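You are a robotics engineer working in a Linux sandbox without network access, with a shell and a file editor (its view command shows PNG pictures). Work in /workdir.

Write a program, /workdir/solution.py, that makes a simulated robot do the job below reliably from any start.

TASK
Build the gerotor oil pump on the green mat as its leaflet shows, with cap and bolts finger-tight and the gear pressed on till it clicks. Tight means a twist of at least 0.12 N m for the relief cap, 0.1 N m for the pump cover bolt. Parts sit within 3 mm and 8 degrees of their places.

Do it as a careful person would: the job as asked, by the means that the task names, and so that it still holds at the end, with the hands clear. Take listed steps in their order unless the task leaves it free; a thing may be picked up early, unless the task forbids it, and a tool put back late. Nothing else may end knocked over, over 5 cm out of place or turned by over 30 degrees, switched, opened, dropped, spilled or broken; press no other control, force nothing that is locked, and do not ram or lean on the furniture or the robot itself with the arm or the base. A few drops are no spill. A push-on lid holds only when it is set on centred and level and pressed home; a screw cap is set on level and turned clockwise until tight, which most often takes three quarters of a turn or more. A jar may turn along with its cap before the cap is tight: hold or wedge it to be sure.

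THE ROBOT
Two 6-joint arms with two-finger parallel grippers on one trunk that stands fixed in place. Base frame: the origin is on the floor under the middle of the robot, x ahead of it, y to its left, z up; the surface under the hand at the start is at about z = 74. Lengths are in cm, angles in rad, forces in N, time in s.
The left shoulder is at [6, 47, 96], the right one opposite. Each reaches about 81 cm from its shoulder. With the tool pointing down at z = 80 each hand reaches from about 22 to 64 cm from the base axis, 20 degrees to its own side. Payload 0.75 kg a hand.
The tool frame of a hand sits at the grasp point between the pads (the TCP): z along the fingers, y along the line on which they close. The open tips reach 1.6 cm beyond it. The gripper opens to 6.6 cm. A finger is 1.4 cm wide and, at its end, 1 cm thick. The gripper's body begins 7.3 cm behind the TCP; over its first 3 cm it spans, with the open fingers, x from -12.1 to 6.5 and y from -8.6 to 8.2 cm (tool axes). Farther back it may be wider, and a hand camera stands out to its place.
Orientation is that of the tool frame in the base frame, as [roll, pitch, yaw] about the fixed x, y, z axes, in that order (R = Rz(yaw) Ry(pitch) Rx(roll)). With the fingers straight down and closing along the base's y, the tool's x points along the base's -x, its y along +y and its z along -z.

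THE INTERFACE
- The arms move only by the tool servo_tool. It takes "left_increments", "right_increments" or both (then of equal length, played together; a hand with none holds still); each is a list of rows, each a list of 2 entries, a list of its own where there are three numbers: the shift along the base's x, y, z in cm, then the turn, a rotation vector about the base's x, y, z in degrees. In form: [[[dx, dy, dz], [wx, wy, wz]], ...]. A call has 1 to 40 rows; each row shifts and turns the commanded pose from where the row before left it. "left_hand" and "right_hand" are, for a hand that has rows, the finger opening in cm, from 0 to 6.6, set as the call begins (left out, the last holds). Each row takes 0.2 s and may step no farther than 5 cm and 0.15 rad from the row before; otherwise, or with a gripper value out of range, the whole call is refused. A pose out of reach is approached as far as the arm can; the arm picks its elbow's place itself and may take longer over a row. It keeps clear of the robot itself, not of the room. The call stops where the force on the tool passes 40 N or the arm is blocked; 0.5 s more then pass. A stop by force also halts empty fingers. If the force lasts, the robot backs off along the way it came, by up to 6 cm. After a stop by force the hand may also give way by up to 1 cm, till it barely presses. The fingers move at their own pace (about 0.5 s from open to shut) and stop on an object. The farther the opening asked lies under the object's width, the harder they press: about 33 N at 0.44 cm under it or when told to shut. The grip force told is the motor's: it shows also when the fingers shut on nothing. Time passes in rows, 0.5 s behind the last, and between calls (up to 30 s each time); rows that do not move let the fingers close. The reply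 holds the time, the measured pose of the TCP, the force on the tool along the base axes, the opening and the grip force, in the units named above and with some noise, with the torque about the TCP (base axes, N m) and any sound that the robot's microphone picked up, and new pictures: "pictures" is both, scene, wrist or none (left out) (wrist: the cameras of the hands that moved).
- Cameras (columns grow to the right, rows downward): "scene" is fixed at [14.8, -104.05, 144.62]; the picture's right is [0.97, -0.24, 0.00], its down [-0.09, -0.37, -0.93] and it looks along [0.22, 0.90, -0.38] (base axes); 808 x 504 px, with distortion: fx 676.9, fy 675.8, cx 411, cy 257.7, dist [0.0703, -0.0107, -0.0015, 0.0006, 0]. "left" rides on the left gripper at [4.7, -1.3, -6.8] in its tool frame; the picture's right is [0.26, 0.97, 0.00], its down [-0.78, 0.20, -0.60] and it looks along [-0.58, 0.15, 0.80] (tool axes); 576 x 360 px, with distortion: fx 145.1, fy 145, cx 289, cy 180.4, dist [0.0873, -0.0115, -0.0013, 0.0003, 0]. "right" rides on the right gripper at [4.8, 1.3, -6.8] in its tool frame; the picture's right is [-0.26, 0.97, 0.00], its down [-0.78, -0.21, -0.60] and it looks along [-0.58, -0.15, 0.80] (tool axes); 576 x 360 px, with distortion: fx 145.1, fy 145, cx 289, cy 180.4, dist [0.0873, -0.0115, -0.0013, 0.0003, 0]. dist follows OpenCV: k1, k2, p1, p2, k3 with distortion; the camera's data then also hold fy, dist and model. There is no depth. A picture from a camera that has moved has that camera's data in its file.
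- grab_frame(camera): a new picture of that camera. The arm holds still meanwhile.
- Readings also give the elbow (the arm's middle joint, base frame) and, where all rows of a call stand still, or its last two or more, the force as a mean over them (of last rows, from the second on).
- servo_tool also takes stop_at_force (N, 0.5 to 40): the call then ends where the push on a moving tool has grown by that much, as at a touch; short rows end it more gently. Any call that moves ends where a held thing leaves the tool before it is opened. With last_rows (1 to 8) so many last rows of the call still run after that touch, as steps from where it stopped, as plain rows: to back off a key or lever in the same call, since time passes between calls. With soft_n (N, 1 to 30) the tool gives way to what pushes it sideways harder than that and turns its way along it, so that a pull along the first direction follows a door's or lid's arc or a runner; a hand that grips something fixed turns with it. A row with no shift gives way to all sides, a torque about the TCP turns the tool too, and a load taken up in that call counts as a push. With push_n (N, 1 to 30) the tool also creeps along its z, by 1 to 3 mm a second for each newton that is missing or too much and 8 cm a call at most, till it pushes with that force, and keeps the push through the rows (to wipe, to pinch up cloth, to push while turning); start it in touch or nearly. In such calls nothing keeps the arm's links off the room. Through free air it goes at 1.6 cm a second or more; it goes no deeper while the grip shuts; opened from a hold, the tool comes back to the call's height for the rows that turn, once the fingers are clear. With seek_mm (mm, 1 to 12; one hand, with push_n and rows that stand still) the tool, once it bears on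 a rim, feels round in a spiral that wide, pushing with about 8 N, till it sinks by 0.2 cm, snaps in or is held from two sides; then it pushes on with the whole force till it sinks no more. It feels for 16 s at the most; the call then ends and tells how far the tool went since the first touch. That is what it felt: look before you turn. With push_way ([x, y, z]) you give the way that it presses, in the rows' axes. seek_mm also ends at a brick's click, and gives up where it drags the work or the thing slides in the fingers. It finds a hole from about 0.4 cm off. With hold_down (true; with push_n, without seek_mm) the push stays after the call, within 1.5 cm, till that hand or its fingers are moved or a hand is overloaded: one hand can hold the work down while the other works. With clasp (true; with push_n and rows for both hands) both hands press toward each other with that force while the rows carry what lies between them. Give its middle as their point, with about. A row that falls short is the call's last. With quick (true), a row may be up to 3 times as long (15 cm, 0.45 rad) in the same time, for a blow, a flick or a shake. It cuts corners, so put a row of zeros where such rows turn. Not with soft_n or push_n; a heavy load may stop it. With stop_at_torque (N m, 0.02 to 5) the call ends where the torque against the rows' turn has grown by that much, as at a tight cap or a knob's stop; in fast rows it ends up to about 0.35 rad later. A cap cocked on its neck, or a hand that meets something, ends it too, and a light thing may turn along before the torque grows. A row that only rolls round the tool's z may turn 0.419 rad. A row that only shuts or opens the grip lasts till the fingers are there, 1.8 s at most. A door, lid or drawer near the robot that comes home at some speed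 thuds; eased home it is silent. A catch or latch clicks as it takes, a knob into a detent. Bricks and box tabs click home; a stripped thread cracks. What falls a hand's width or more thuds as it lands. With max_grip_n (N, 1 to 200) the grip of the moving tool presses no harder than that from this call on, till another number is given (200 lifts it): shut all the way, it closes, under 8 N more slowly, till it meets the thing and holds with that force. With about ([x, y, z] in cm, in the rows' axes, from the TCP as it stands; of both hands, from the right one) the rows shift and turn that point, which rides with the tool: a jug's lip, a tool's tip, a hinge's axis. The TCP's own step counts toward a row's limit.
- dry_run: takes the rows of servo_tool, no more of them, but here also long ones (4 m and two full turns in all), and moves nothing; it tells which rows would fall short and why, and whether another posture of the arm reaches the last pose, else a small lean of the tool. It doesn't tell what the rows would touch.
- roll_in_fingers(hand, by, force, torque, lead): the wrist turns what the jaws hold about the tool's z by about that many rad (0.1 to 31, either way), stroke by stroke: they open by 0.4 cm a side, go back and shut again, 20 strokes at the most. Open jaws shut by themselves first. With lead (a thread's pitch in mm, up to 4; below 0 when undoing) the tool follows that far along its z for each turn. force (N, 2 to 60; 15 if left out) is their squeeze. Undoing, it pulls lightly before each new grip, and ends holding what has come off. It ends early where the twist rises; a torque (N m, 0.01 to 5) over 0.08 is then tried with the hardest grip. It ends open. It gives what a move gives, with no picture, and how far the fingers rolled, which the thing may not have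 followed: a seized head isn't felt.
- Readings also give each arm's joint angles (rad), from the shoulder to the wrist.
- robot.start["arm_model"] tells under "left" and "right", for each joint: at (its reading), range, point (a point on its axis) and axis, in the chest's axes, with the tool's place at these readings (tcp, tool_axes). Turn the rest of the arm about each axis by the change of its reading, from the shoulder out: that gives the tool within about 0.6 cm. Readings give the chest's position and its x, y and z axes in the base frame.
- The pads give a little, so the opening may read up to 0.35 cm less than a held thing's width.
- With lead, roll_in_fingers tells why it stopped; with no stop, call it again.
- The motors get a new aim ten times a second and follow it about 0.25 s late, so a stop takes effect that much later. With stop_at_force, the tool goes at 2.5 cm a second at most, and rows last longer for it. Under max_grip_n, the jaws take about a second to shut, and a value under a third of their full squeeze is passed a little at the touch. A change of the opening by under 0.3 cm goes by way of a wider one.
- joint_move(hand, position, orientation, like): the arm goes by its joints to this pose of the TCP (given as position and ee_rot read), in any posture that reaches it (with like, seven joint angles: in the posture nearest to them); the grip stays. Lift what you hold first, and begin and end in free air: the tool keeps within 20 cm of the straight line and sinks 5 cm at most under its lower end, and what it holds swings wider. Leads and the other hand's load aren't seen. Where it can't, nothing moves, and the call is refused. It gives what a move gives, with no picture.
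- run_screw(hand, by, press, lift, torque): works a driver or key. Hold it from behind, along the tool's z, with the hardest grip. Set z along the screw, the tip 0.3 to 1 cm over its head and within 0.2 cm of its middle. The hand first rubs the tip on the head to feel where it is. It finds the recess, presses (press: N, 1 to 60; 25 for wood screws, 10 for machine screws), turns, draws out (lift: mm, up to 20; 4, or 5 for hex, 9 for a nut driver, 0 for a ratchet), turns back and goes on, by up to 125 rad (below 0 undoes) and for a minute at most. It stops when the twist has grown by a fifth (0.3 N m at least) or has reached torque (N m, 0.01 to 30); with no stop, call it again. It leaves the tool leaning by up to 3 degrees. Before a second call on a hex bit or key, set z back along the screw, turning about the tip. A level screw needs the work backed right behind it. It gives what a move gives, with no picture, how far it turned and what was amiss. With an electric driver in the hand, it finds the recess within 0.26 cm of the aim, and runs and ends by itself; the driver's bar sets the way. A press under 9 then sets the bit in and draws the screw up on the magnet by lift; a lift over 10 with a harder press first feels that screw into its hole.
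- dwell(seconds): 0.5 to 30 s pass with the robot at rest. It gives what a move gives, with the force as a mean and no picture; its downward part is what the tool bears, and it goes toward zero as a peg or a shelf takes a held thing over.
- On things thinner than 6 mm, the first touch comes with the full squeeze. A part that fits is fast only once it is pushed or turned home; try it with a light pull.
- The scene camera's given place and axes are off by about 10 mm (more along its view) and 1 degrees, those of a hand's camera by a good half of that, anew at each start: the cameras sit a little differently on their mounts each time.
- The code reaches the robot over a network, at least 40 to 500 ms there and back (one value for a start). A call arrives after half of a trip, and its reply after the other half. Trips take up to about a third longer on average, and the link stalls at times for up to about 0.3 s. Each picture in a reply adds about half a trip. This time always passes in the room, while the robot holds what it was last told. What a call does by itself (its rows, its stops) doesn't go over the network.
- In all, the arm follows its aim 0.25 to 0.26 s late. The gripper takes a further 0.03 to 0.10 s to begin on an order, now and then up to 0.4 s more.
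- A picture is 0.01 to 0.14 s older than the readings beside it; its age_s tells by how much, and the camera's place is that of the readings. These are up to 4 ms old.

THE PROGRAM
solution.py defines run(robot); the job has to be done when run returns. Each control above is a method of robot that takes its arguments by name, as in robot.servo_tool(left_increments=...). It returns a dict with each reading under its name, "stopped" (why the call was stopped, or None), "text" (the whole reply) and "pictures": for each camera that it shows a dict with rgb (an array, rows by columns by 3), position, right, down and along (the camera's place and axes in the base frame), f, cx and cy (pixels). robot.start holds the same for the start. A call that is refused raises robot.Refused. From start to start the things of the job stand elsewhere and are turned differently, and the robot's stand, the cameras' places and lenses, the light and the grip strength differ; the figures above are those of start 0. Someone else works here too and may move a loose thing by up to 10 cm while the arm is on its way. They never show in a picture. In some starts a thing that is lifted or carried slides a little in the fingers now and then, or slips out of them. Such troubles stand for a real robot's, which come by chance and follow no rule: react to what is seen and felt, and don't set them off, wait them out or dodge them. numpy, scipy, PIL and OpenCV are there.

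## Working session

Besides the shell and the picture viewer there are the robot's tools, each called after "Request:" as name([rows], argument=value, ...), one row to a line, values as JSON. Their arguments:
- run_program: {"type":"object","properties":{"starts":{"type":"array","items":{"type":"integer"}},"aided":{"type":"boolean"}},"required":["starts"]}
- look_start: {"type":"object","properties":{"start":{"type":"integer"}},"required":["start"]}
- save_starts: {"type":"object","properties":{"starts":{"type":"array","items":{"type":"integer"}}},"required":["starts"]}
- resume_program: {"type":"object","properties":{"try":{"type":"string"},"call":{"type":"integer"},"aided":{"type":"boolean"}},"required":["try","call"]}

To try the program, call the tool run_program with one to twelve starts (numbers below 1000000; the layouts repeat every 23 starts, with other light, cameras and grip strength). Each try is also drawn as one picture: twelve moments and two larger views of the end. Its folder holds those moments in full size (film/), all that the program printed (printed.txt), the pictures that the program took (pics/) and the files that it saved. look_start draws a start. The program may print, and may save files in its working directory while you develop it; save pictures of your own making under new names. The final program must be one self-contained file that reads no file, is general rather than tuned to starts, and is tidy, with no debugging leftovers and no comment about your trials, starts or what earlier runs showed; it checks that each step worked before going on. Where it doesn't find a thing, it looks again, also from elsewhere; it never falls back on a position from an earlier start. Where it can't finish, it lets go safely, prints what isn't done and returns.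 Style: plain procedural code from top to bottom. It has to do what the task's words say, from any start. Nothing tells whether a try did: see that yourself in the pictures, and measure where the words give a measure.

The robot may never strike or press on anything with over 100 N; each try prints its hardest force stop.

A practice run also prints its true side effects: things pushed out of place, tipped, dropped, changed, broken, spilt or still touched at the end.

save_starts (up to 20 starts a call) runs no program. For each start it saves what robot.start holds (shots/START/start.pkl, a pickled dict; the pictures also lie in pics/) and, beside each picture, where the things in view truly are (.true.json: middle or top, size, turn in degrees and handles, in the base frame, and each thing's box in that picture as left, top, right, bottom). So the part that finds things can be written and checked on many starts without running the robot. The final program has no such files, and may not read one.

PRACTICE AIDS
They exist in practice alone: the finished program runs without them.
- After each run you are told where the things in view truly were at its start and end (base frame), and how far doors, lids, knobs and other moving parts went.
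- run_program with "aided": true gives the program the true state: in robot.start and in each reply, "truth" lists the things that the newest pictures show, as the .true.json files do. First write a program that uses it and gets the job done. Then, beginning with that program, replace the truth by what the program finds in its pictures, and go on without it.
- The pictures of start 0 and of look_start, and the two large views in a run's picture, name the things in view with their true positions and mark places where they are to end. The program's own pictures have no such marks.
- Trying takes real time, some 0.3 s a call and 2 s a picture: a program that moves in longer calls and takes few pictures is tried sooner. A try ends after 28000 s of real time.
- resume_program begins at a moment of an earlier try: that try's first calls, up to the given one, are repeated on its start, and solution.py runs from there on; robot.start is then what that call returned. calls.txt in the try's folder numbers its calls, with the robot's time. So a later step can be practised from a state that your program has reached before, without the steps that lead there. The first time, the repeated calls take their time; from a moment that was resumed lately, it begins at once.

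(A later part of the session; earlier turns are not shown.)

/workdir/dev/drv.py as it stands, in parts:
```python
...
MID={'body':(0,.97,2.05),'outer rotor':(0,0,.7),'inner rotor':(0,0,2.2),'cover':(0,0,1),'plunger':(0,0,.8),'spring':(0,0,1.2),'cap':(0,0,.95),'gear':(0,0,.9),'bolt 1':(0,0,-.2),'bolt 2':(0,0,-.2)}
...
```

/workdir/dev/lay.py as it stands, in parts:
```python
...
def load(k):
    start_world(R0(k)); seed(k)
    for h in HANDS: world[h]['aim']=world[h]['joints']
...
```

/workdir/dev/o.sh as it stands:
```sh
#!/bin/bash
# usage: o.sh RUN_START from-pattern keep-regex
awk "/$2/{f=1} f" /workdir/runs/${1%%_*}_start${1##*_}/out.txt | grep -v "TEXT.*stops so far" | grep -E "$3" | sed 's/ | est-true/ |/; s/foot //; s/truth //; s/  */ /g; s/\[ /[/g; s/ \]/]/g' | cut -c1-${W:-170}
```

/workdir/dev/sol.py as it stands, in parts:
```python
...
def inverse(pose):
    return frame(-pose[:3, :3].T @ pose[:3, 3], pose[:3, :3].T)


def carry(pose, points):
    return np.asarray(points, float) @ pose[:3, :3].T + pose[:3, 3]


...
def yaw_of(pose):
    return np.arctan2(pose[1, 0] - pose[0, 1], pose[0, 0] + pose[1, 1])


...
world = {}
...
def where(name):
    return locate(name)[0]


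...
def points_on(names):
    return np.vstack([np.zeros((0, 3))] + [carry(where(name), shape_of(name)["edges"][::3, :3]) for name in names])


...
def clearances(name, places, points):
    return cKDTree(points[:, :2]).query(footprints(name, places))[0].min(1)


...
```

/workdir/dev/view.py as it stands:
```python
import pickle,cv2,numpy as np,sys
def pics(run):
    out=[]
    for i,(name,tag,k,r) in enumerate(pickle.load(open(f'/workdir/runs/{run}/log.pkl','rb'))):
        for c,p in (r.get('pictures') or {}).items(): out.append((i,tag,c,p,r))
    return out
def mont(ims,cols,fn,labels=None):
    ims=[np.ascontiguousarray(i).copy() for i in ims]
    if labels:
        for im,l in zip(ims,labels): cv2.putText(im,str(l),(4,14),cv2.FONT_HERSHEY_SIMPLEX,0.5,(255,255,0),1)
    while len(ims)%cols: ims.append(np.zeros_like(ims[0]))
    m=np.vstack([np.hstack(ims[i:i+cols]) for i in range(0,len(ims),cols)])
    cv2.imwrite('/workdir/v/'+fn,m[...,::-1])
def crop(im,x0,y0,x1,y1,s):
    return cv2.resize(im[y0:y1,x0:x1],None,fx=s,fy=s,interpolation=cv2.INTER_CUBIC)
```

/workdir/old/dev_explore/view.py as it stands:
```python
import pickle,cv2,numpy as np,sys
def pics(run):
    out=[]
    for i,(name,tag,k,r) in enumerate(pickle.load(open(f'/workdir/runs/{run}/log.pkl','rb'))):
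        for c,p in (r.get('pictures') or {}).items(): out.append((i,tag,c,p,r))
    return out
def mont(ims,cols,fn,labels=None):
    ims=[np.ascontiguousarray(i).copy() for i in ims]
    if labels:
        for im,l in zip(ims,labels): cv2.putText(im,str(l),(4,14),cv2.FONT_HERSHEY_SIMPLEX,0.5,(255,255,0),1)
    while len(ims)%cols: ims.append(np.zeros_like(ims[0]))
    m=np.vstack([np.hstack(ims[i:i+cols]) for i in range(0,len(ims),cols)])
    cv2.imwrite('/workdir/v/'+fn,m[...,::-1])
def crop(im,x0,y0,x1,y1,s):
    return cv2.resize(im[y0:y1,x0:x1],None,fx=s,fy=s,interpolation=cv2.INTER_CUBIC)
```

```bash
cd /workdir; W=190 dev/o.sh 023_269 "# back_off @205" "." | head -50; cd dev; python3 show.py 023_start269 40,41,42,43 w
```

```text
# back_off @205
# regain inner rotor @209
 pic 42 call 212 right body:0.67/330/0 inner rotor:0.56/149/8 outer rotor:0.55/72/1 rack:0.69/390/0 gear:0.83/66/0 bolt 2:0.77/47/0 bolt 1:0.73/48/0 spring:0.80/34/0 cover:0.62/10/0
 regained inner rotor right [39.93 -15.52 81.19]
 inner rotor [40.6, -14.0, 82.9] yaw -89.0 tilt 30 [78.7, 87.0] | [0.17 -0.74 0.17] yaw -4.4 lean 31.4 
 body [41.8, -14.1, 76.0] yaw -98.0 tilt 0 [74.0, 78.1] | [0.18 -0.65 0.05] yaw -0.2 lean 0.1 
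# fit inner rotor @212
# insert inner rotor @212
 pic 43 call 215 right inner rotor:0.55/145/1
 in hand inner rotor [2.15 0.02 4.67] axis [-0.52 -0. -0.85] w 0.94
 inner rotor [40.5, -13.8, 80.8] yaw 12.0 tilt 1 [77.5, 84.1] | [0.18 -0.69 0.09] yaw -1.5 lean 0.3 
 pic 44 call 219 right body:0.66/477/0 inner rotor:0.60/149/0 outer rotor:0.65/153/1 cap:0.84/57/0 plunger:0.68/43/0
 lowered 0.11 miss [-0.13 -0.] p 0.0
 inner rotor [40.9, -13.9, 77.6] yaw 12.0 tilt 1 [74.3, 81.0] | [0.22 -0.71 0.07] yaw -0.9 lean 0.4 
 body [41.8, -14.1, 76.0] yaw -98.0 tilt 0 [74.0, 78.1] | [0.15 -0.67 0.05] yaw 0.1 lean 0.1 
# check_home inner rotor @226
 pic 45 call 227 right body:0.67/516/1 inner rotor:0.73/153/0 inner rotor:0.67/153/4 inner rotor:0.46/156/3 inner rotor:0.35/140/0 inner rotor:0.38/140/2 inner rotor:0.36/142/1 inner rotor:0
 seated True [-0.03 0.01 1.37] lean 0 yaw 110
 inner rotor [40.9, -13.9, 77.6] yaw 13.0 tilt 0 [74.3, 80.9] | [0.13 -0.7 -0.03] yaw -1.0 lean 0.2 
 body [41.8, -14.1, 76.0] yaw -98.0 tilt 0 [74.0, 78.1] | [0.18 -0.67 0.05] yaw 0.0 lean 0.1 
# fit plunger @227
# inspect plunger @227
 pic 46 call 230 right body:0.83/105/1 cover:0.77/50/2 outer rotor:0.78/45/1 rack:0.69/264/1 cap:0.77/77/0 inner rotor:0.86/14/0 bolt 1:0.66/25/0 bolt 2:0.68/21/0 spring:0.70/23/0
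 spot plunger 0.80 [27.3 -22.1 74.]t0
 plunger [27.2, -21.5, 74.8] yaw 50.0 tilt 0 [74.0, 75.6] | [0.07 -0.56 0.] yaw -49.4 lean 0.0 
# pick right plunger [0.1 0.2 2.5]t0 @230
 pic 47 call 234 right body:0.67/73/0 cover:0.53/60/0 plunger:0.64/38/0 rack:0.14/77/0 outer rotor:0.78/13/1 bolt 1:0.06/20/0 inner rotor:0.03/14/0
 pic 48 call 236 right body:0.57/105/0 cover:0.66/82/1 bolt 1:0.05/31/0 plunger:0.63/43/0 rack:0.09/119/0 outer rotor:0.83/14/0 bolt 2:0.08/16/0 inner rotor:0.15/41/0
 lowered -0.04 miss [0.14 0.09] p 0.8
 pic 49 call 242 right body:0.51/170/0 cover:0.69/85/1 rack:0.05/176/0 bolt 2:0.07/34/0 bolt 1:0.05/33/0 plunger:0.64/47/1 outer rotor:0.84/23/0 inner rotor:0.32/52/0 spring:0.03/22/0
 pic 50 call 244 right body:0.32/128/1 cover:0.34/85/0 rack:0.04/173/0 bolt 2:0.03/34/0 bolt 1:0.04/33/0 gear:0.14/22/0 plunger:0.56/16/1 inner rotor:0.03/49/0 spring:0.06/20/0
 in hand plunger [-0.08 -0.01 2.48] axis [0.01 0.01 -1.] w 1.03
 plunger [27.4, -21.4, 78.4] yaw 48.0 tilt 1 [77.6, 79.2] | [0.02 -0.6 -0.03] yaw -48.4 lean 0.4 
# insert plunger @246
 pic 51 call 250 right plunger:0.70/17/0
 in hand plunger [-0.09 0.01 2.48] axis [0.01 0.01 -1.] w 1.03
 plunger [46.9, -14.5, 80.9] yaw 10.0 tilt 1 [80.1, 81.7] | [0.15 -0.67 -0.09] yaw -48.5 lean 0.4 
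 pic 52 call 252 right body:0.64/427/0 inner rotor:0.66/95/0 outer rotor:0.65/138/0 plunger:0.67/18/0
 pic 53 call 254 right body:0.64/430/0 inner rotor:0.66/99/0 outer rotor:0.65/139/0 plunger:0.68/18/0
 lowered -0.07 miss [-0. 0.04] p 0.0
 plunger [46.6, -14.8, 78.2] yaw 11.0 tilt 1 [77.4, 79.0] | [0.17 -0.68 0.03] yaw -49.1 lean 0.6 
 body [41.8, -14.1, 76.0] yaw -98.0 tilt 0 [74.0, 78.1] | [0.16 -0.67 0.05] yaw 0.0 lean 0.1 
# check_home plunger @261
 pic 54 call 262 right body:0.72/480/0
 seated True [0. 5.83 0.6] lean 0 yaw 60
 plunger [46.6, -14.7, 75.4] yaw 11.0 tilt 0 [74.6, 76.2] | [0.18 -0.8 0.] yaw -49.1 lean 0.1 
 body [41.8, -14.1, 76.0] yaw -98.0 tilt 0 [74.0, 78.1] | [0.17 -0.71 0.05] yaw -0.1 lean 0.1 
# fit spring @262
# pick right spring [-0.1 0.1 3.]t0 @262
 pic 55 call 265 right body:0.71/636/1 inner rotor:0.71/157/0 outer rotor:0.60/179/1 gear:0.72/129/0 rack:0.82/122/1 spring:0.80/27/0
```

```bash
cd /workdir; grep -E "pic [0-9]+ call [0-9]+ (left|right) (body|gear|cover|plunger|inner rotor):0\.[0-4][0-9]/[0-9]+/[0-9]+ \2:" runs/023_*/out.txt -A2 | grep -v "check_home\|^--" | grep -A2 "pic" | grep -B1 -A1 "in hand" | cut -c1-220
```

```text
runs/023_start141/out.txt:  pic 47 call 227 left cover:0.37/236/1 cover:0.38/238/0
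runs/023_start141/out.txt-   in hand cover [1.45 0.   2.28] axis [-0.73 -0.   -0.69] w 2.53
runs/023_start141/out.txt-   truth cover [32.8, -20.8, 76.5] yaw -36.0 tilt 1 foot [75.4, 77.6] | est-true [-0.15  0.27 -0.07] yaw 6.5 lean 1.1 
--
runs/023_start157/out.txt:  pic 19 call 91 left body:0.33/284/3 body:0.33/286/1
runs/023_start157/out.txt-   in hand body [1.18 3.42 3.15] axis [-0.55 -0.   -0.84] w 1.03
runs/023_start157/out.txt-   truth body [43.4, 16.2, 77.2] yaw 146.0 tilt 6 foot [74.5, 79.9] | est-true [ 0.06 -0.18  0.56] yaw 4.0 lean 0.3 
--
runs/023_start171/out.txt:  pic 79 call 379 right plunger:0.40/22/0 plunger:0.64/20/1
runs/023_start171/out.txt-   in hand plunger [0.04 0.05 2.38] axis [-0.  0. -1.] w 1.09
runs/023_start171/out.txt-   truth plunger [48.1, -15.5, 79.4] yaw 136.0 tilt 1 foot [78.6, 80.2] | est-true [ 0.69  0.29 -0.04] yaw -105.8 lean 0.4 
--
runs/023_start269/out.txt:  pic 19 call 93 right body:0.17/260/5 body:0.42/256/7
runs/023_start269/out.txt-   in hand body [0.17 3.45 3.13] axis [-0.   -0.01 -1.  ] w 0.98
runs/023_start269/out.txt-   truth body [41.8, -13.9, 77.9] yaw -98.0 tilt 1 foot [75.8, 80.1] | est-true [-0.23 -0.84  0.07] yaw 7.7 lean 0.4 
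runs/023_start269/out.txt:  pic 41 call 200 right inner rotor:0.19/113/7 inner rotor:0.27/94/7
runs/023_start269/out.txt-   in hand inner rotor [ 1.29 -0.01  3.56] axis [-0.45 -0.01 -0.89] w 0.93
runs/023_start269/out.txt-   truth inner rotor [40.9, -14.1, 78.6] yaw -163.0 tilt 14 foot [74.8, 82.4] | est-true [ 0.96 -0.97  2.92] yaw -5.5 lean 1.3 
```

View /workdir/v/a.png

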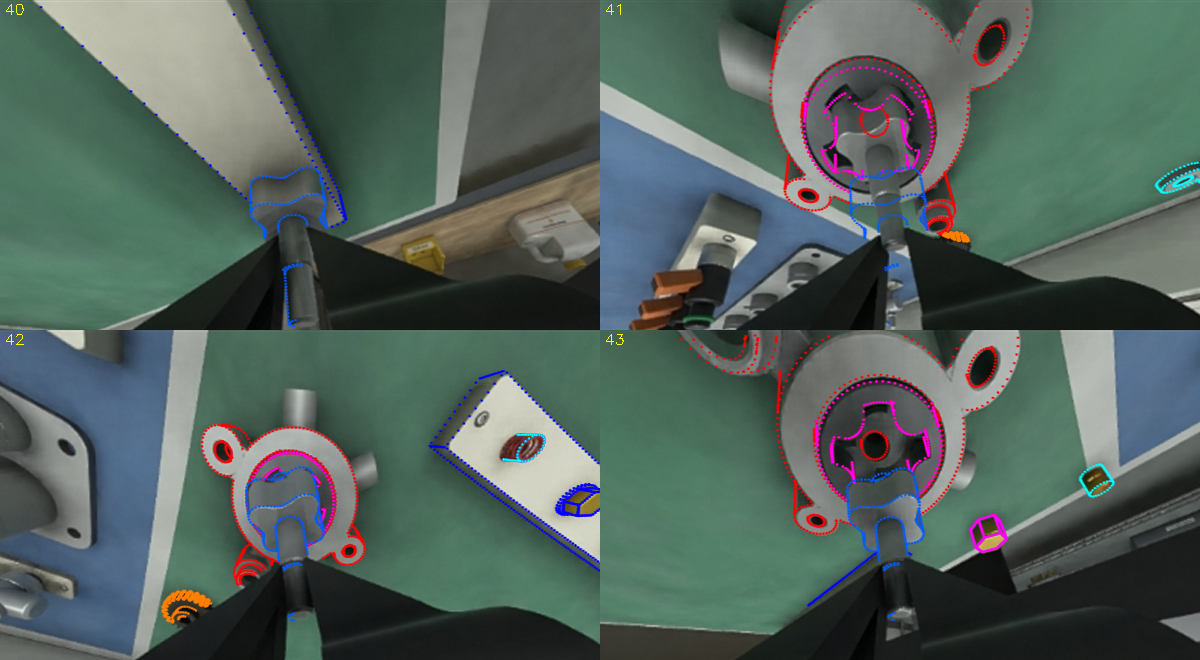

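```bash
cd /workdir
cd dev; cat > t_lay.py <<'EOF'
from lay import *
A=[]
for k in range(23):
    load(k); R=where('rack'); B=inverse(R)
    N=['body','outer rotor','cover','gear','cap','plunger']
    P={n:carry(B,carry(where(n),MID[n]))[:2] for n in N}
    gaps=[clearances(n,where(n)[None],points_on([m for m in N+['rack'] if m!=n]))[0] for n in N]
    print(k,R[:2,3].round(1),round(np.degrees(yaw_of(R))),' '.join('%5.1f,%5.1f'%tuple(P[n]) for n in N),np.round(gaps,1),world['left']['chain']['points'][1].round(1))
EOF
python3 t_lay.py; grep -n "def seed" -A16 drv.py | tail -5
```

```text
0 [37.5 15.1] -90  21.0, 13.4  20.5, 27.9  -0.2, 24.7   5.2,  9.0  31.3,  6.6  33.3, 21.3 [ 5.7  6.8 10.6  5.1  6.8  8.6] [ 6. 47. 96.]
1 [37.5  5.1] -90  18.1, 19.0   3.6, 11.9   1.4, 26.8  34.8, 11.2  23.0,  4.5   2.7, -5.6 [ 7.4  7.4  8.4 10.2  1.9  3.4] [ 6. 47. 96.]
2 [32.5 15.1] -90  17.9,  9.7   5.6, 18.2   1.6, 29.7  28.5, 22.8  24.0, -5.2  14.8, 19.8 [ 2.2  5.4  5.4 10.4  2.7  4. ] [ 6. 47. 96.]
3 [32.5 10.1] -90  15.4, 20.7  -0.4,  8.5  -2.9, 29.8  31.8, 10.2  29.9, 20.8   4.4, 18.9 [6.9 4.2 6.7 7.3 7.3 6.7] [ 6. 47. 96.]
4 [37.5  5.1] -90  19.2, 14.0   2.2,  7.1   1.9, 18.5  35.3, 17.8  21.5, 26.5   4.7, -4.6 [6.7 2.8 4.7 9.5 6.7 2.4] [ 6. 47. 96.]
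5 [37.5 15.1] -90  32.4,  9.2   3.0,  8.6  13.0, 20.5  20.6, -4.7  15.7, 10.6  29.6, 23.5 [7.5 4.3 5.3 0.8 5.1 9. ] [ 6. 47. 96.]
6 [32.5 25.1] -90  18.1, 12.6  -1.1, 13.8  -2.3, 26.5  34.3, 13.0  36.2,  4.4  31.3, -1.9 [6.1 4.1 4.  5.3 5.3 6.2] [ 6. 47. 96.]
7 [32.5 25.1] -90  21.7, 21.1   6.9, 10.9   4.5, 24.9  31.1,  4.9  20.6,  4.0  14.3,  7.4 [8.4 4.9 5.6 6.6 1.3 4.9] [ 6. 47. 96.]
8 [32.5 20.1] -90  20.0, 19.6   5.1,  7.5   0.6, 27.3  14.2,  7.6   4.0, 14.2  34.4, 15.3 [6.1 2.9 8.4 3.7 2.8 9.7] [ 6. 47. 96.]
9 [32.5  0.1] -90  24.1, 27.7   3.1, 30.3  19.5, 12.1  31.9, -2.8  10.7, 28.5   4.6,  5.9 [7.1 4.  6.5 6.8 3.9 3.7] [ 6. 47. 96.]
10 [42.5 10.1] -90  27.5, 23.9  19.5,  8.9   0.8, 15.2  32.6,  3.9  25.7,  4.6  34.6, 12.5 [8.  3.7 9.6 3.4 2.9 6. ] [ 6. 47. 96.]
11 [37.5  5.1] -90  15.0, 22.4   9.0,  9.3  -0.5, 25.1  29.8, 12.8  23.5,  7.9  30.8, -2.7 [4.7 5.  4.7 4.5 4.5 7.4] [ 6. 47. 96.]
12 [32.5  0.1] -90  16.2, 14.0   1.9,  9.2   0.2, 22.9  20.2, 29.4  26.5, 14.7  11.8, 31.2 [3.  4.9 6.  5.7 3.  5.7] [ 6. 47. 96.]
13 [32.5  5.1] -90  21.6, 16.6  19.6, 28.2   3.9, 18.3  34.2,  6.2  10.4,  8.6  25.7,  7.4 [2.9 2.9 6.6 5.7 5.8 4.6] [ 6. 47. 96.]
14 [30.   8.9] -45  15.4, 14.6  -1.3, 10.7  -0.1, 21.3  10.3, 31.6  32.5,  8.4  17.6, 26.8 [ 5.8  3.9  3.9  5.9 10.6  5.8] [ 6. 47. 96.]
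15 [30.   8.9] -45  19.9, 18.5   6.6, 10.5  -0.4, 22.8  19.1,  7.2  11.7, 30.2  25.4,  9.4 [4.1 6.2 7.6 3.3 7.8 3.8] [ 6. 47. 96.]
16 [32.5 15.1] -90  20.5, 13.7   5.4, 11.0  11.6, 29.7  33.5, 22.8  32.8,  4.8  36.6, -5.3 [6.  6.7 8.6 8.3 9.  9. ] [ 6. 47. 96.]
17 [37.5  5.1] -90  20.6, 28.1  -2.6,  7.9   6.0, 20.8   9.7, 10.2  24.5,  5.1  13.9, 15.5 [6.2 3.6 3.4 3.4 2.8 4. ] [ 6. 47. 96.]
18 [32.5 20.1] -90  21.3, 11.3  -6.3, 10.7   6.6, 30.7   2.0, 19.2  34.6,  2.8  11.2,  6.7 [3.8 6.9 6.1 6.1 9.2 4.5] [ 6. 47. 96.]
19 [32.5 15.1] -90  23.5, 14.6   0.0,  9.5   4.0, 30.2  17.1, 27.3  10.7,  5.6  27.2,  2.2 [6.5 5.2 6.3 6.3 2.8 3.8] [ 6. 47. 96.]
20 [32.5 15.1] -90  29.0, 21.8   4.2,  9.3   2.4, 30.6  10.9, -5.7   3.3, 18.6   9.8, 19.0 [12.8  5.   7.   1.8  4.7  4.7] [ 6. 47. 96.]
21 [37.5 15.1] -90  16.1, 17.7  -1.4,  7.5  -3.2, 26.0  33.5, 27.0  33.7,  8.0   1.9, 12.6 [ 9.8  2.8  9.8 12.7 11.5  2.7] [ 6. 47. 96.]
22 [37.5 15.1] -90  12.9, 13.3   1.4,  8.6   2.8, 30.2  30.6,  7.1  28.7, 13.6  22.3,  9.3 [3.6 3.9 8.8 3.3 3.3 3.6] [ 6. 47. 96.]
89-    set_node('rack',None,upright(i[0],i[1],74,yaw_of(where('spring'))),s)
90-    for n,h in RACK_HOLES.items(): set_node(n,'rack',h,[.08,.08,.03,.003,.003,.05])
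91-    outline_mat(carry(where('rack'),[(x,y,0) for x in (-6.5,35.5) for y in (-6,33)]*2))
92-def start_no():
93-    import os; return int(os.getcwd().split('start')[-1].split('_')[0])
```

```bash
cd /workdir; grep -H -B6 "left the tool\|slipped out" runs/0{15,16,17,19,20,22,23}_*/out.txt | grep -E "# (pick|insert|put|screw)|left the tool|slipped|lost" | cut -c6-150 | head -50; grep -h "lost at" runs/*/out.txt
```

```text
015_start98/out.txt:   STOP 32 stopped in row 1 (left hand): the held thing left the tool; the commanded pose is now the measured one
015_start98/out.txt:   STOP 79 stopped in row 12 (left hand): the held thing left the tool; the commanded pose is now the measured one
015_start98/out.txt:RuntimeError: the left arm was stopped: stopped in row 12 (left hand): the held thing left the tool; the commanded pose is no
020_start98/out.txt-   lost at [32.64 24.92 75.99] rack
020_start98/out.txt:Trouble: the inner rotor slipped out of the fingers @190
020_start98/out.txt:   STOP 191 stopped in row 1 (left hand): the held thing left the tool; the commanded pose is now the measured one
022_start107/out.txt-# put left body [43.6 21.4 74. ]t0 @182
022_start107/out.txt:   STOP 183 stopped in row 10 (left hand): the held thing left the tool; the commanded pose is now the measured one
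022_start107/out.txt:Trouble: the body slipped out of the fingers @184
023_start141/out.txt:   STOP 1155 stopped in row 2 (right hand): the held thing left the tool; the commanded pose is now the measured one
023_start141/out.txt-# screw_in bolt 1 @1170
023_start141/out.txt:   STOP 1182 stopped in row 3 (right hand): the held thing left the tool; the commanded pose is now the measured one
023_start157/out.txt:   STOP 1253 stopped in row 3 (left hand): the held thing left the tool; the commanded pose is now the measured one
023_start269/out.txt:   STOP 835 stopped in row 2 (right hand): the held thing left the tool; the commanded pose is now the measured one
023_start269/out.txt:   STOP 924 stopped in row 2 (right hand): the held thing left the tool; the commanded pose is now the measured one
   lost at [32.64 24.92 75.99] rack
    lost at [45.7  15.28 80.72] body [47.96 17.85] t 416.8
```

```bash
cd /workdir; wc -l src/*; cat build.py
```

```text
   79 src/s1_geom.py
  123 src/s2_shape.py
   92 src/s3_parts.py
  164 src/s4_fit.py
  219 src/s5_world.py
  196 src/s6_move.py
  332 src/s7_plan.py
  327 src/s8_find.py
  212 src/s9_job.py
  237 src/s9z_run.py
 1981 total
import glob,sys
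def source(): return '\n\n'.join(open(f).read().strip('\n')+'\n' for f in sorted(glob.glob('/workdir/src/s*.py')))
def write(path='/workdir/dev/sol.py'): open(path,'w').write(source())
if __name__=='__main__':
    write()
    if 'final' in sys.argv: write('/workdir/solution.py')
```

```bash
cd /workdir; cat src/s1_geom.py src/s2_shape.py src/s3_parts.py
```

```text
import cv2
import numpy as np
from scipy.spatial import ConvexHull, cKDTree
from scipy.spatial.transform import Rotation

# ---------------------------------------------------------------- rigid motions (cm, rad)

UP = np.array([0.0, 0.0, 1.0])
LEVEL = np.eye(4)


def turn(vector):
    return Rotation.from_rotvec(np.asarray(vector, float)).as_matrix()


def turn_vector(matrix):
    return Rotation.from_matrix(matrix[:3, :3]).as_rotvec()


def frame(place=(0, 0, 0), axes=None):
    pose = np.eye(4)
    pose[:3, 3] = place
    if axes is not None:
        pose[:3, :3] = axes[:3, :3]
    return pose


def upright(x, y, z, yaw=0.0):
    return frame((x, y, z), turn(UP * yaw))


def inverse(pose):
    return frame(-pose[:3, :3].T @ pose[:3, 3], pose[:3, :3].T)


def carry(pose, points):
    return np.asarray(points, float) @ pose[:3, :3].T + pose[:3, 3]


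def nudge(step):
    return frame(step[:3], turn(step[3:]))


def difference(pose, other):
    """The step (shift, turn), in the axes of pose, that leads from pose to other."""
    step = inverse(pose) @ other
    return np.r_[step[:3, 3], turn_vector(step)]


def gap(pose, goal):
    """The shift and turn, in base axes, from a pose to a goal."""
    return np.r_[goal[:3, 3] - pose[:3, 3], turn_vector(goal[:3, :3] @ pose[:3, :3].T)]


def passed_on(pose):
    """The step of a pose, in its own axes, for each step of the frame that it is given in."""
    back = pose[:3, :3].T
    return np.block([[back, back @ np.cross(np.eye(3), pose[:3, 3]).T], [np.zeros((3, 3)), back]])


def yaw_of(pose):
    return np.arctan2(pose[1, 0] - pose[0, 1], pose[0, 0] + pose[1, 1])


def lean_of(pose):
    return np.arccos(np.clip(pose[2, 2], -1, 1))


def wrap(angle, period=2 * np.pi):
    return (angle + period / 2) % period - period / 2


def heading(angle):
    return np.array([np.cos(angle), np.sin(angle), 0.0])


def length(vector):
    return float(np.linalg.norm(vector))

# ---------------------------------------------------------------- shapes made of upright prisms

CELL = 0.025


def ring(radius, at=(0, 0), count=None):
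    """An outline round a point; the radius is a number or a function of the angle."""
    count = count or (120 if callable(radius) else int(max(24, 30 * radius)))
    angle = np.arange(count) * 2 * np.pi / count
    radius = radius(angle) if callable(radius) else radius
    return np.c_[radius * np.cos(angle), radius * np.sin(angle)] + at


def polygon(corners, spacing=0.15):
    corners = np.asarray(corners, float)
    return np.vstack([np.linspace(a, b, max(2, int(length(b - a) / spacing)), endpoint=False)
                      for a, b in zip(corners, np.roll(corners, -1, 0))])


def box(x0, x1, y0, y1, spacing=0.2):
    return polygon([(x0, y0), (x1, y0), (x1, y1), (x0, y1)], spacing)


def hexagon(flats):
    return polygon(ring(flats / np.sqrt(3), count=6), 0.1)


def filled(shape, points, layer="solid"):
    low, high = shape[layer]
    cell = np.rint((points[..., :2] - shape["corner"]) / CELL).astype(int)
    column = np.clip(cell[..., 0], 0, low.shape[1] - 1)
    row = np.clip(cell[..., 1], 0, low.shape[0] - 1)
    return (points[..., 2] > low[row, column]) & (points[..., 2] < high[row, column])


def make_shape(prisms):
    """Prisms are (outline, foot, top, kind). Kinds: solid, hole, and blank for a solid whose edges are not used."""
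    outlines = np.vstack([prism[0] for prism in prisms])
    corner = outlines.min(0) - 0.2
    size = np.ceil((outlines.max(0) + 0.2 - corner) / CELL).astype(int)[::-1]
    low, high = np.full(size, 99, np.float32), np.full(size, -99, np.float32)
    for outline, foot, top, kind in prisms:
        inside = np.zeros(size, np.uint8)
        cv2.fillPoly(inside, [np.rint((outline - corner) / CELL * 16).astype(np.int32)], 1, shift=4)
        inside = inside > 0
        if kind == "hole":
            high[inside] = np.minimum(high[inside], foot)
        else:
            low[inside], high[inside] = np.minimum(low[inside], foot), np.maximum(high[inside], top)
    kernel = np.ones((3, 3), np.uint8)
    shape = {"corner": corner, "solid": (low, high), "walls": [],
             "core": (cv2.dilate(low, kernel) + 0.02, cv2.erode(high, kernel) - 0.02),
             "bounds": np.array([[*corner, low.min()], [*(outlines.max(0) + 0.2), high.max()]])}
    edges = []
    for number, (outline, foot, top, kind) in enumerate(prisms):
        if kind == "blank":
            continue
        along = np.c_[np.roll(outline, -1, 0) - outline, np.zeros(len(outline))]
        middle = np.c_[outline, np.zeros(len(outline))] + along / 2
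        along /= np.linalg.norm(along, axis=1, keepdims=True)
        outward = np.cross(along, UP) * (-1 if kind == "hole" else 1)
        shape["walls"].append((outline, outward, foot, top, number))
        for level, height in enumerate((foot, top)):
            points = middle + UP * height
            count = sum(filled(shape, points + 0.06 * (a * outward + b * UP)).astype(int)
                        for a in (-1, 1) for b in (-1, 1))
            label = np.full(len(points), 3 * number + level)
            edges.append(np.c_[points, along, label, np.where(count == 1, 1.0, 0.25)][count % 2 == 1])
    shape["edges"] = np.vstack(edges)
    grid = np.meshgrid(*(np.arange(a + 0.05, b, 0.16) for a, b in shape["bounds"].T))
    grid = np.stack(grid, -1).reshape(-1, 3)
    shape["bulk"] = grid[filled(shape, grid)]
    return shape


def hidden_by(shape, points, eye):
    """Which points the shape hides from the eye; all in the shape's own frame."""
    ray = eye - points
    reach = np.linalg.norm(ray, axis=1, keepdims=True)
    ray = ray / reach + 1e-9
    near, far = (shape["bounds"][0] - points) / ray, (shape["bounds"][1] - points) / ray
    first = np.maximum(np.minimum(near, far).max(1), 0.08)
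    last = np.minimum(np.maximum(near, far).min(1), reach[:, 0])
    hidden = np.zeros(len(points), bool)
    cross = last > first
    if cross.any():
        steps = first[cross, None] + (last - first)[cross, None] * np.linspace(0, 1, 45) ** 1.5
        hidden[cross] = filled(shape, points[cross, None] + ray[cross, None] * steps[..., None], "core").any(1)
    return hidden


def edges_seen(shape, eye):
    """Rows of point, direction, label and weight for the edges that an eye in the shape's frame sees."""
    edges = [shape["edges"]]
    for outline, outward, foot, top, number in shape["walls"]:
        facing = ((eye[:2] - (outline + np.roll(outline, -1, 0)) / 2) * outward[:, :2]).sum(1) > 0
        before = np.roll(outward, 1, 0)
        contour = facing != np.roll(facing, 1)
        crease = facing & ((outward * before).sum(1) < 0.7)
        heights = np.arange(foot + 0.1, top - 0.05, 0.12)
        for index in np.flatnonzero(contour | crease):
            points = np.c_[np.tile(outline[index], (len(heights), 1)), heights]
            out = outward[index] + before[index]
            out *= 0.06 / max(length(out), 1e-6)
            points = points[filled(shape, points - out) & ~filled(shape, points + out)]
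            rest = [0, 0, 1, 3 * number + 2, 1.0 if contour[index] else 0.25]
            edges.append(np.c_[points, np.tile(rest, (len(points), 1))])
    edges = np.vstack(edges)
    return edges[~hidden_by(shape, edges[:, :3], eye)]



def visible_edges(members, screens, eye):
    """The edges that an eye sees of a group of shapes, with other shapes in the way. Each shape comes with its pose."""
    found = []
    for number, (shape, pose) in enumerate(members):
        edges = edges_seen(shape, carry(inverse(pose), eye))
        edges = np.c_[carry(pose, edges[:, :3]), edges[:, 3:6] @ pose[:3, :3].T, edges[:, 6] + 100 * number, edges[:, 7]]
        for screen, place in members[:number] + members[number + 1:] + screens:
            back = inverse(place)
            edges = edges[~hidden_by(screen, carry(back, edges[:, :3]), carry(back, eye))]
        found.append(edges)
    return np.vstack(found)
# ---------------------------------------------------------------- the kit and the gripper

MAT = 74.0
BODY_TOP, POCKET_FLOOR, ECCENTRIC = 2.76, 1.38, 0.29
TOWER, TOWER_TOP, NECK_TOP = (0.0, 5.83), 3.15, 4.1
EAR, PLATE, BOSS_TOP, SHAFT_TOP, RACK_TOP = 4.9, 0.62, 2.0, 5.5, 2.0


def outer_teeth(angle):
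    angle = wrap(angle, 2 * np.pi / 5)
    chord = 0.82 ** 2 - (2.36 * np.sin(angle)) ** 2
    return np.minimum(2.2, np.where(chord > 0, 2.36 * np.cos(angle) - np.sqrt(np.abs(chord)), 9))


def ears(radius, foot, top, kind):
    return [(ring(radius, (side * EAR, 0), 36), foot, top, kind) for side in (-1, 1)]


def port(angle):
    return box(3.5, 5.5, -0.8, 0.8) @ turn(UP * angle)[:2, :2].T, 0.3, 1.9, "blank"


SHAPES = {kind: make_shape(prisms) for kind, prisms in {
    "body": [(ring(4.0), 0, BODY_TOP, "solid"), *ears(1.12, 0, BODY_TOP, "solid"),
             (box(-4.6, 4.6, -0.8, 0.8), 0, BODY_TOP, "blank"), (box(-0.7, 0.7, 3.5, 5.5), 0, 1.8, "blank"),
             port(-np.pi / 3), port(-2 * np.pi / 3),
             (ring(1.3, TOWER), 0, TOWER_TOP, "solid"), (ring(0.91, TOWER, 36), TOWER_TOP, NECK_TOP, "solid"),
             (ring(0.675, TOWER, 30), 1, NECK_TOP, "hole"),
             (ring(2.865, (ECCENTRIC, 0)), POCKET_FLOOR, BODY_TOP, "hole"),
             (ring(0.635, count=30), -0.1, POCKET_FLOOR, "hole"), *ears(0.45, 0.5, BODY_TOP, "hole")],
    "outer rotor": [(ring(2.75), 0, 1.4, "solid"), (ring(outer_teeth), -0.1, 1.4, "hole")],
    "inner rotor": [(ring(0.6), -1.1, 0, "solid"), (ring(lambda a: 1.5 + 0.31 * np.cos(4 * a), count=80), 0, 1.38, "solid"),
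                    (ring(0.6), 1.38, 3.6, "solid"), (ring(0.49), 3.6, SHAFT_TOP, "solid")],
    "plunger": [(ring(0.59), 0, 1.55, "solid")],
    "spring": [(ring(0.55), 0, 2.35, "solid")],
    "cap": [(hexagon(2.17), 0, 1.9, "solid")],
    "cover": [(ring(3.99), 0, PLATE, "solid"), *ears(1.12, 0, PLATE, "solid"),
              (box(-4.6, 4.6, -0.7, 0.7), 0, PLATE, "blank"), (ring(1.38), PLATE, BOSS_TOP, "solid"),
              (ring(0.66), -0.1, BOSS_TOP, "hole"), *ears(0.46, -0.1, PLATE, "hole")],
    "bolt": [(ring(0.4), -1.5, 0, "solid"), (ring(0.85, count=30), 0, 0.18, "solid"), (hexagon(1.3), 0.18, 1.1, "solid")],
    "gear": [(ring(lambda a: 2.14 + 0.17 * np.clip(1.3 * np.cos(24 * a), -1, 1), count=192), 0, 0.95, "solid"),
             (ring(1.09), 0.95, 1.77, "solid"), (ring(0.57), -0.1, 1.77, "hole")],
    "rack": [(box(-2.85, 23.0, -1.6, 1.6, 0.3), 0, RACK_TOP, "solid")],
}.items()}
THINGS = ["body", "cover", "outer rotor", "gear", "rack", "cap", "inner rotor", "bolt 1", "bolt 2", "plunger", "spring"]
# Where the parts stand in the rack, and where they end on the body, in the order of the leaflet.
RACK_HOLES = {"inner rotor": upright(0, 0, RACK_TOP, 0.44), "bolt 1": upright(8.1, 0, RACK_TOP, np.pi / 6),
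              "bolt 2": upright(13.6, 0, RACK_TOP, np.pi / 6), "spring": upright(19.6, 0, 0.9)}
SEATS = {"outer rotor": (ECCENTRIC, 0, POCKET_FLOOR), "inner rotor": (0, 0, POCKET_FLOOR), "plunger": (*TOWER, 0.6),
         "spring": (*TOWER, 2.2), "cap": (*TOWER, 3.15), "cover": (0, 0, BODY_TOP), "bolt 1": (-EAR, 0, BODY_TOP + PLATE),
         "bolt 2": (EAR, 0, BODY_TOP + PLATE), "gear": (0, 0, POCKET_FLOOR + 3.55)}

TIP = np.array([0.19, 0.0, 1.67])
# Cuts through a finger in the tool's frame: z, x from and to, y from and to (outward from the opening).
FINGER = [(1.67, -0.3, 0.67, 0.0, 0.22), (-1.33, -1.36, 1.29, 0.15, 1.48), (-4.2, -2.4, 1.9, 0.2, 4.2)]
FINGER_EDGES = [((0.48, 0.0, 1.67), (-0.1, 0.0, 1.67)), ((-0.371, 0.02, 1.46), (-1.567, 0.341, -1.93)),
                ((0.716, 0.305, 1.46), (1.166, 1.23, -0.73))]


def kind_of(name):
    return name.rstrip(" 12")


def shape_of(name):
    return SHAPES[kind_of(name)]


def finger_solids(opening):
    """The corners of four convex pieces that make up the two fingers."""
    return [np.array([(x, side * (opening / 2 + y), z) for z, x0, x1, y0, y1 in cuts for x in (x0, x1) for y in (y0, y1)])
            for side in (-1, 1) for cuts in zip(FINGER, FINGER[1:])]


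def finger_outline(opening):
    """The fingers' edges against the background, and the way out at each point."""
    edges, outward = [], []
    for side in (-1, 1):
        for label, (ends, way) in enumerate(zip(FINGER_EDGES, ((0, 0, 1), (0, -1, 0), (0, 1, 0)))):
            a, b = (np.array(ends) + (0, opening / 2, 0)) * (1, side, 1)
            points = np.linspace(a, b, int(length(b - a) / 0.1))
            edges.append(np.c_[points, np.tile([*(b - a) / length(b - a), label + 5 * side, 1.0], (len(points), 1))])
            outward.append(np.tile(np.multiply(way, (1, side, 1)), (len(points), 1)))
    return np.vstack(edges), np.vstack(outward)


def gripper_boxes(opening):
    """Boxes (x, y and z, each from and to) round the gripper in the tool's frame."""
    fingers = [(-x, x, opening / 2, opening / 2 + y, z0, z1)
               for x, y, z0, z1 in ((0.8, 0.9, 0.3, 1.67), (1.35, 1.5, -1.4, 0.3), (2.0, 2.6, -3.5, -1.4), (2.5, 3.6, -7.3, -3.5))]
    return np.array(fingers + [(x0, x1, -y1, -y0, z0, z1) for x0, x1, y0, y1, z0, z1 in fingers]
                    + [(-2.8, 2.8, -8.7, 8.7, -11, -7.2), (2.8, 7.0, -2.8, 2.8, -9.5, -6.5),
                       (-12.3, -2.8, -3, 3, -16, -9.5), (-3.2, 3.2, -3.5, 3.5, -22, -11)]).reshape(-1, 3, 2)
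```

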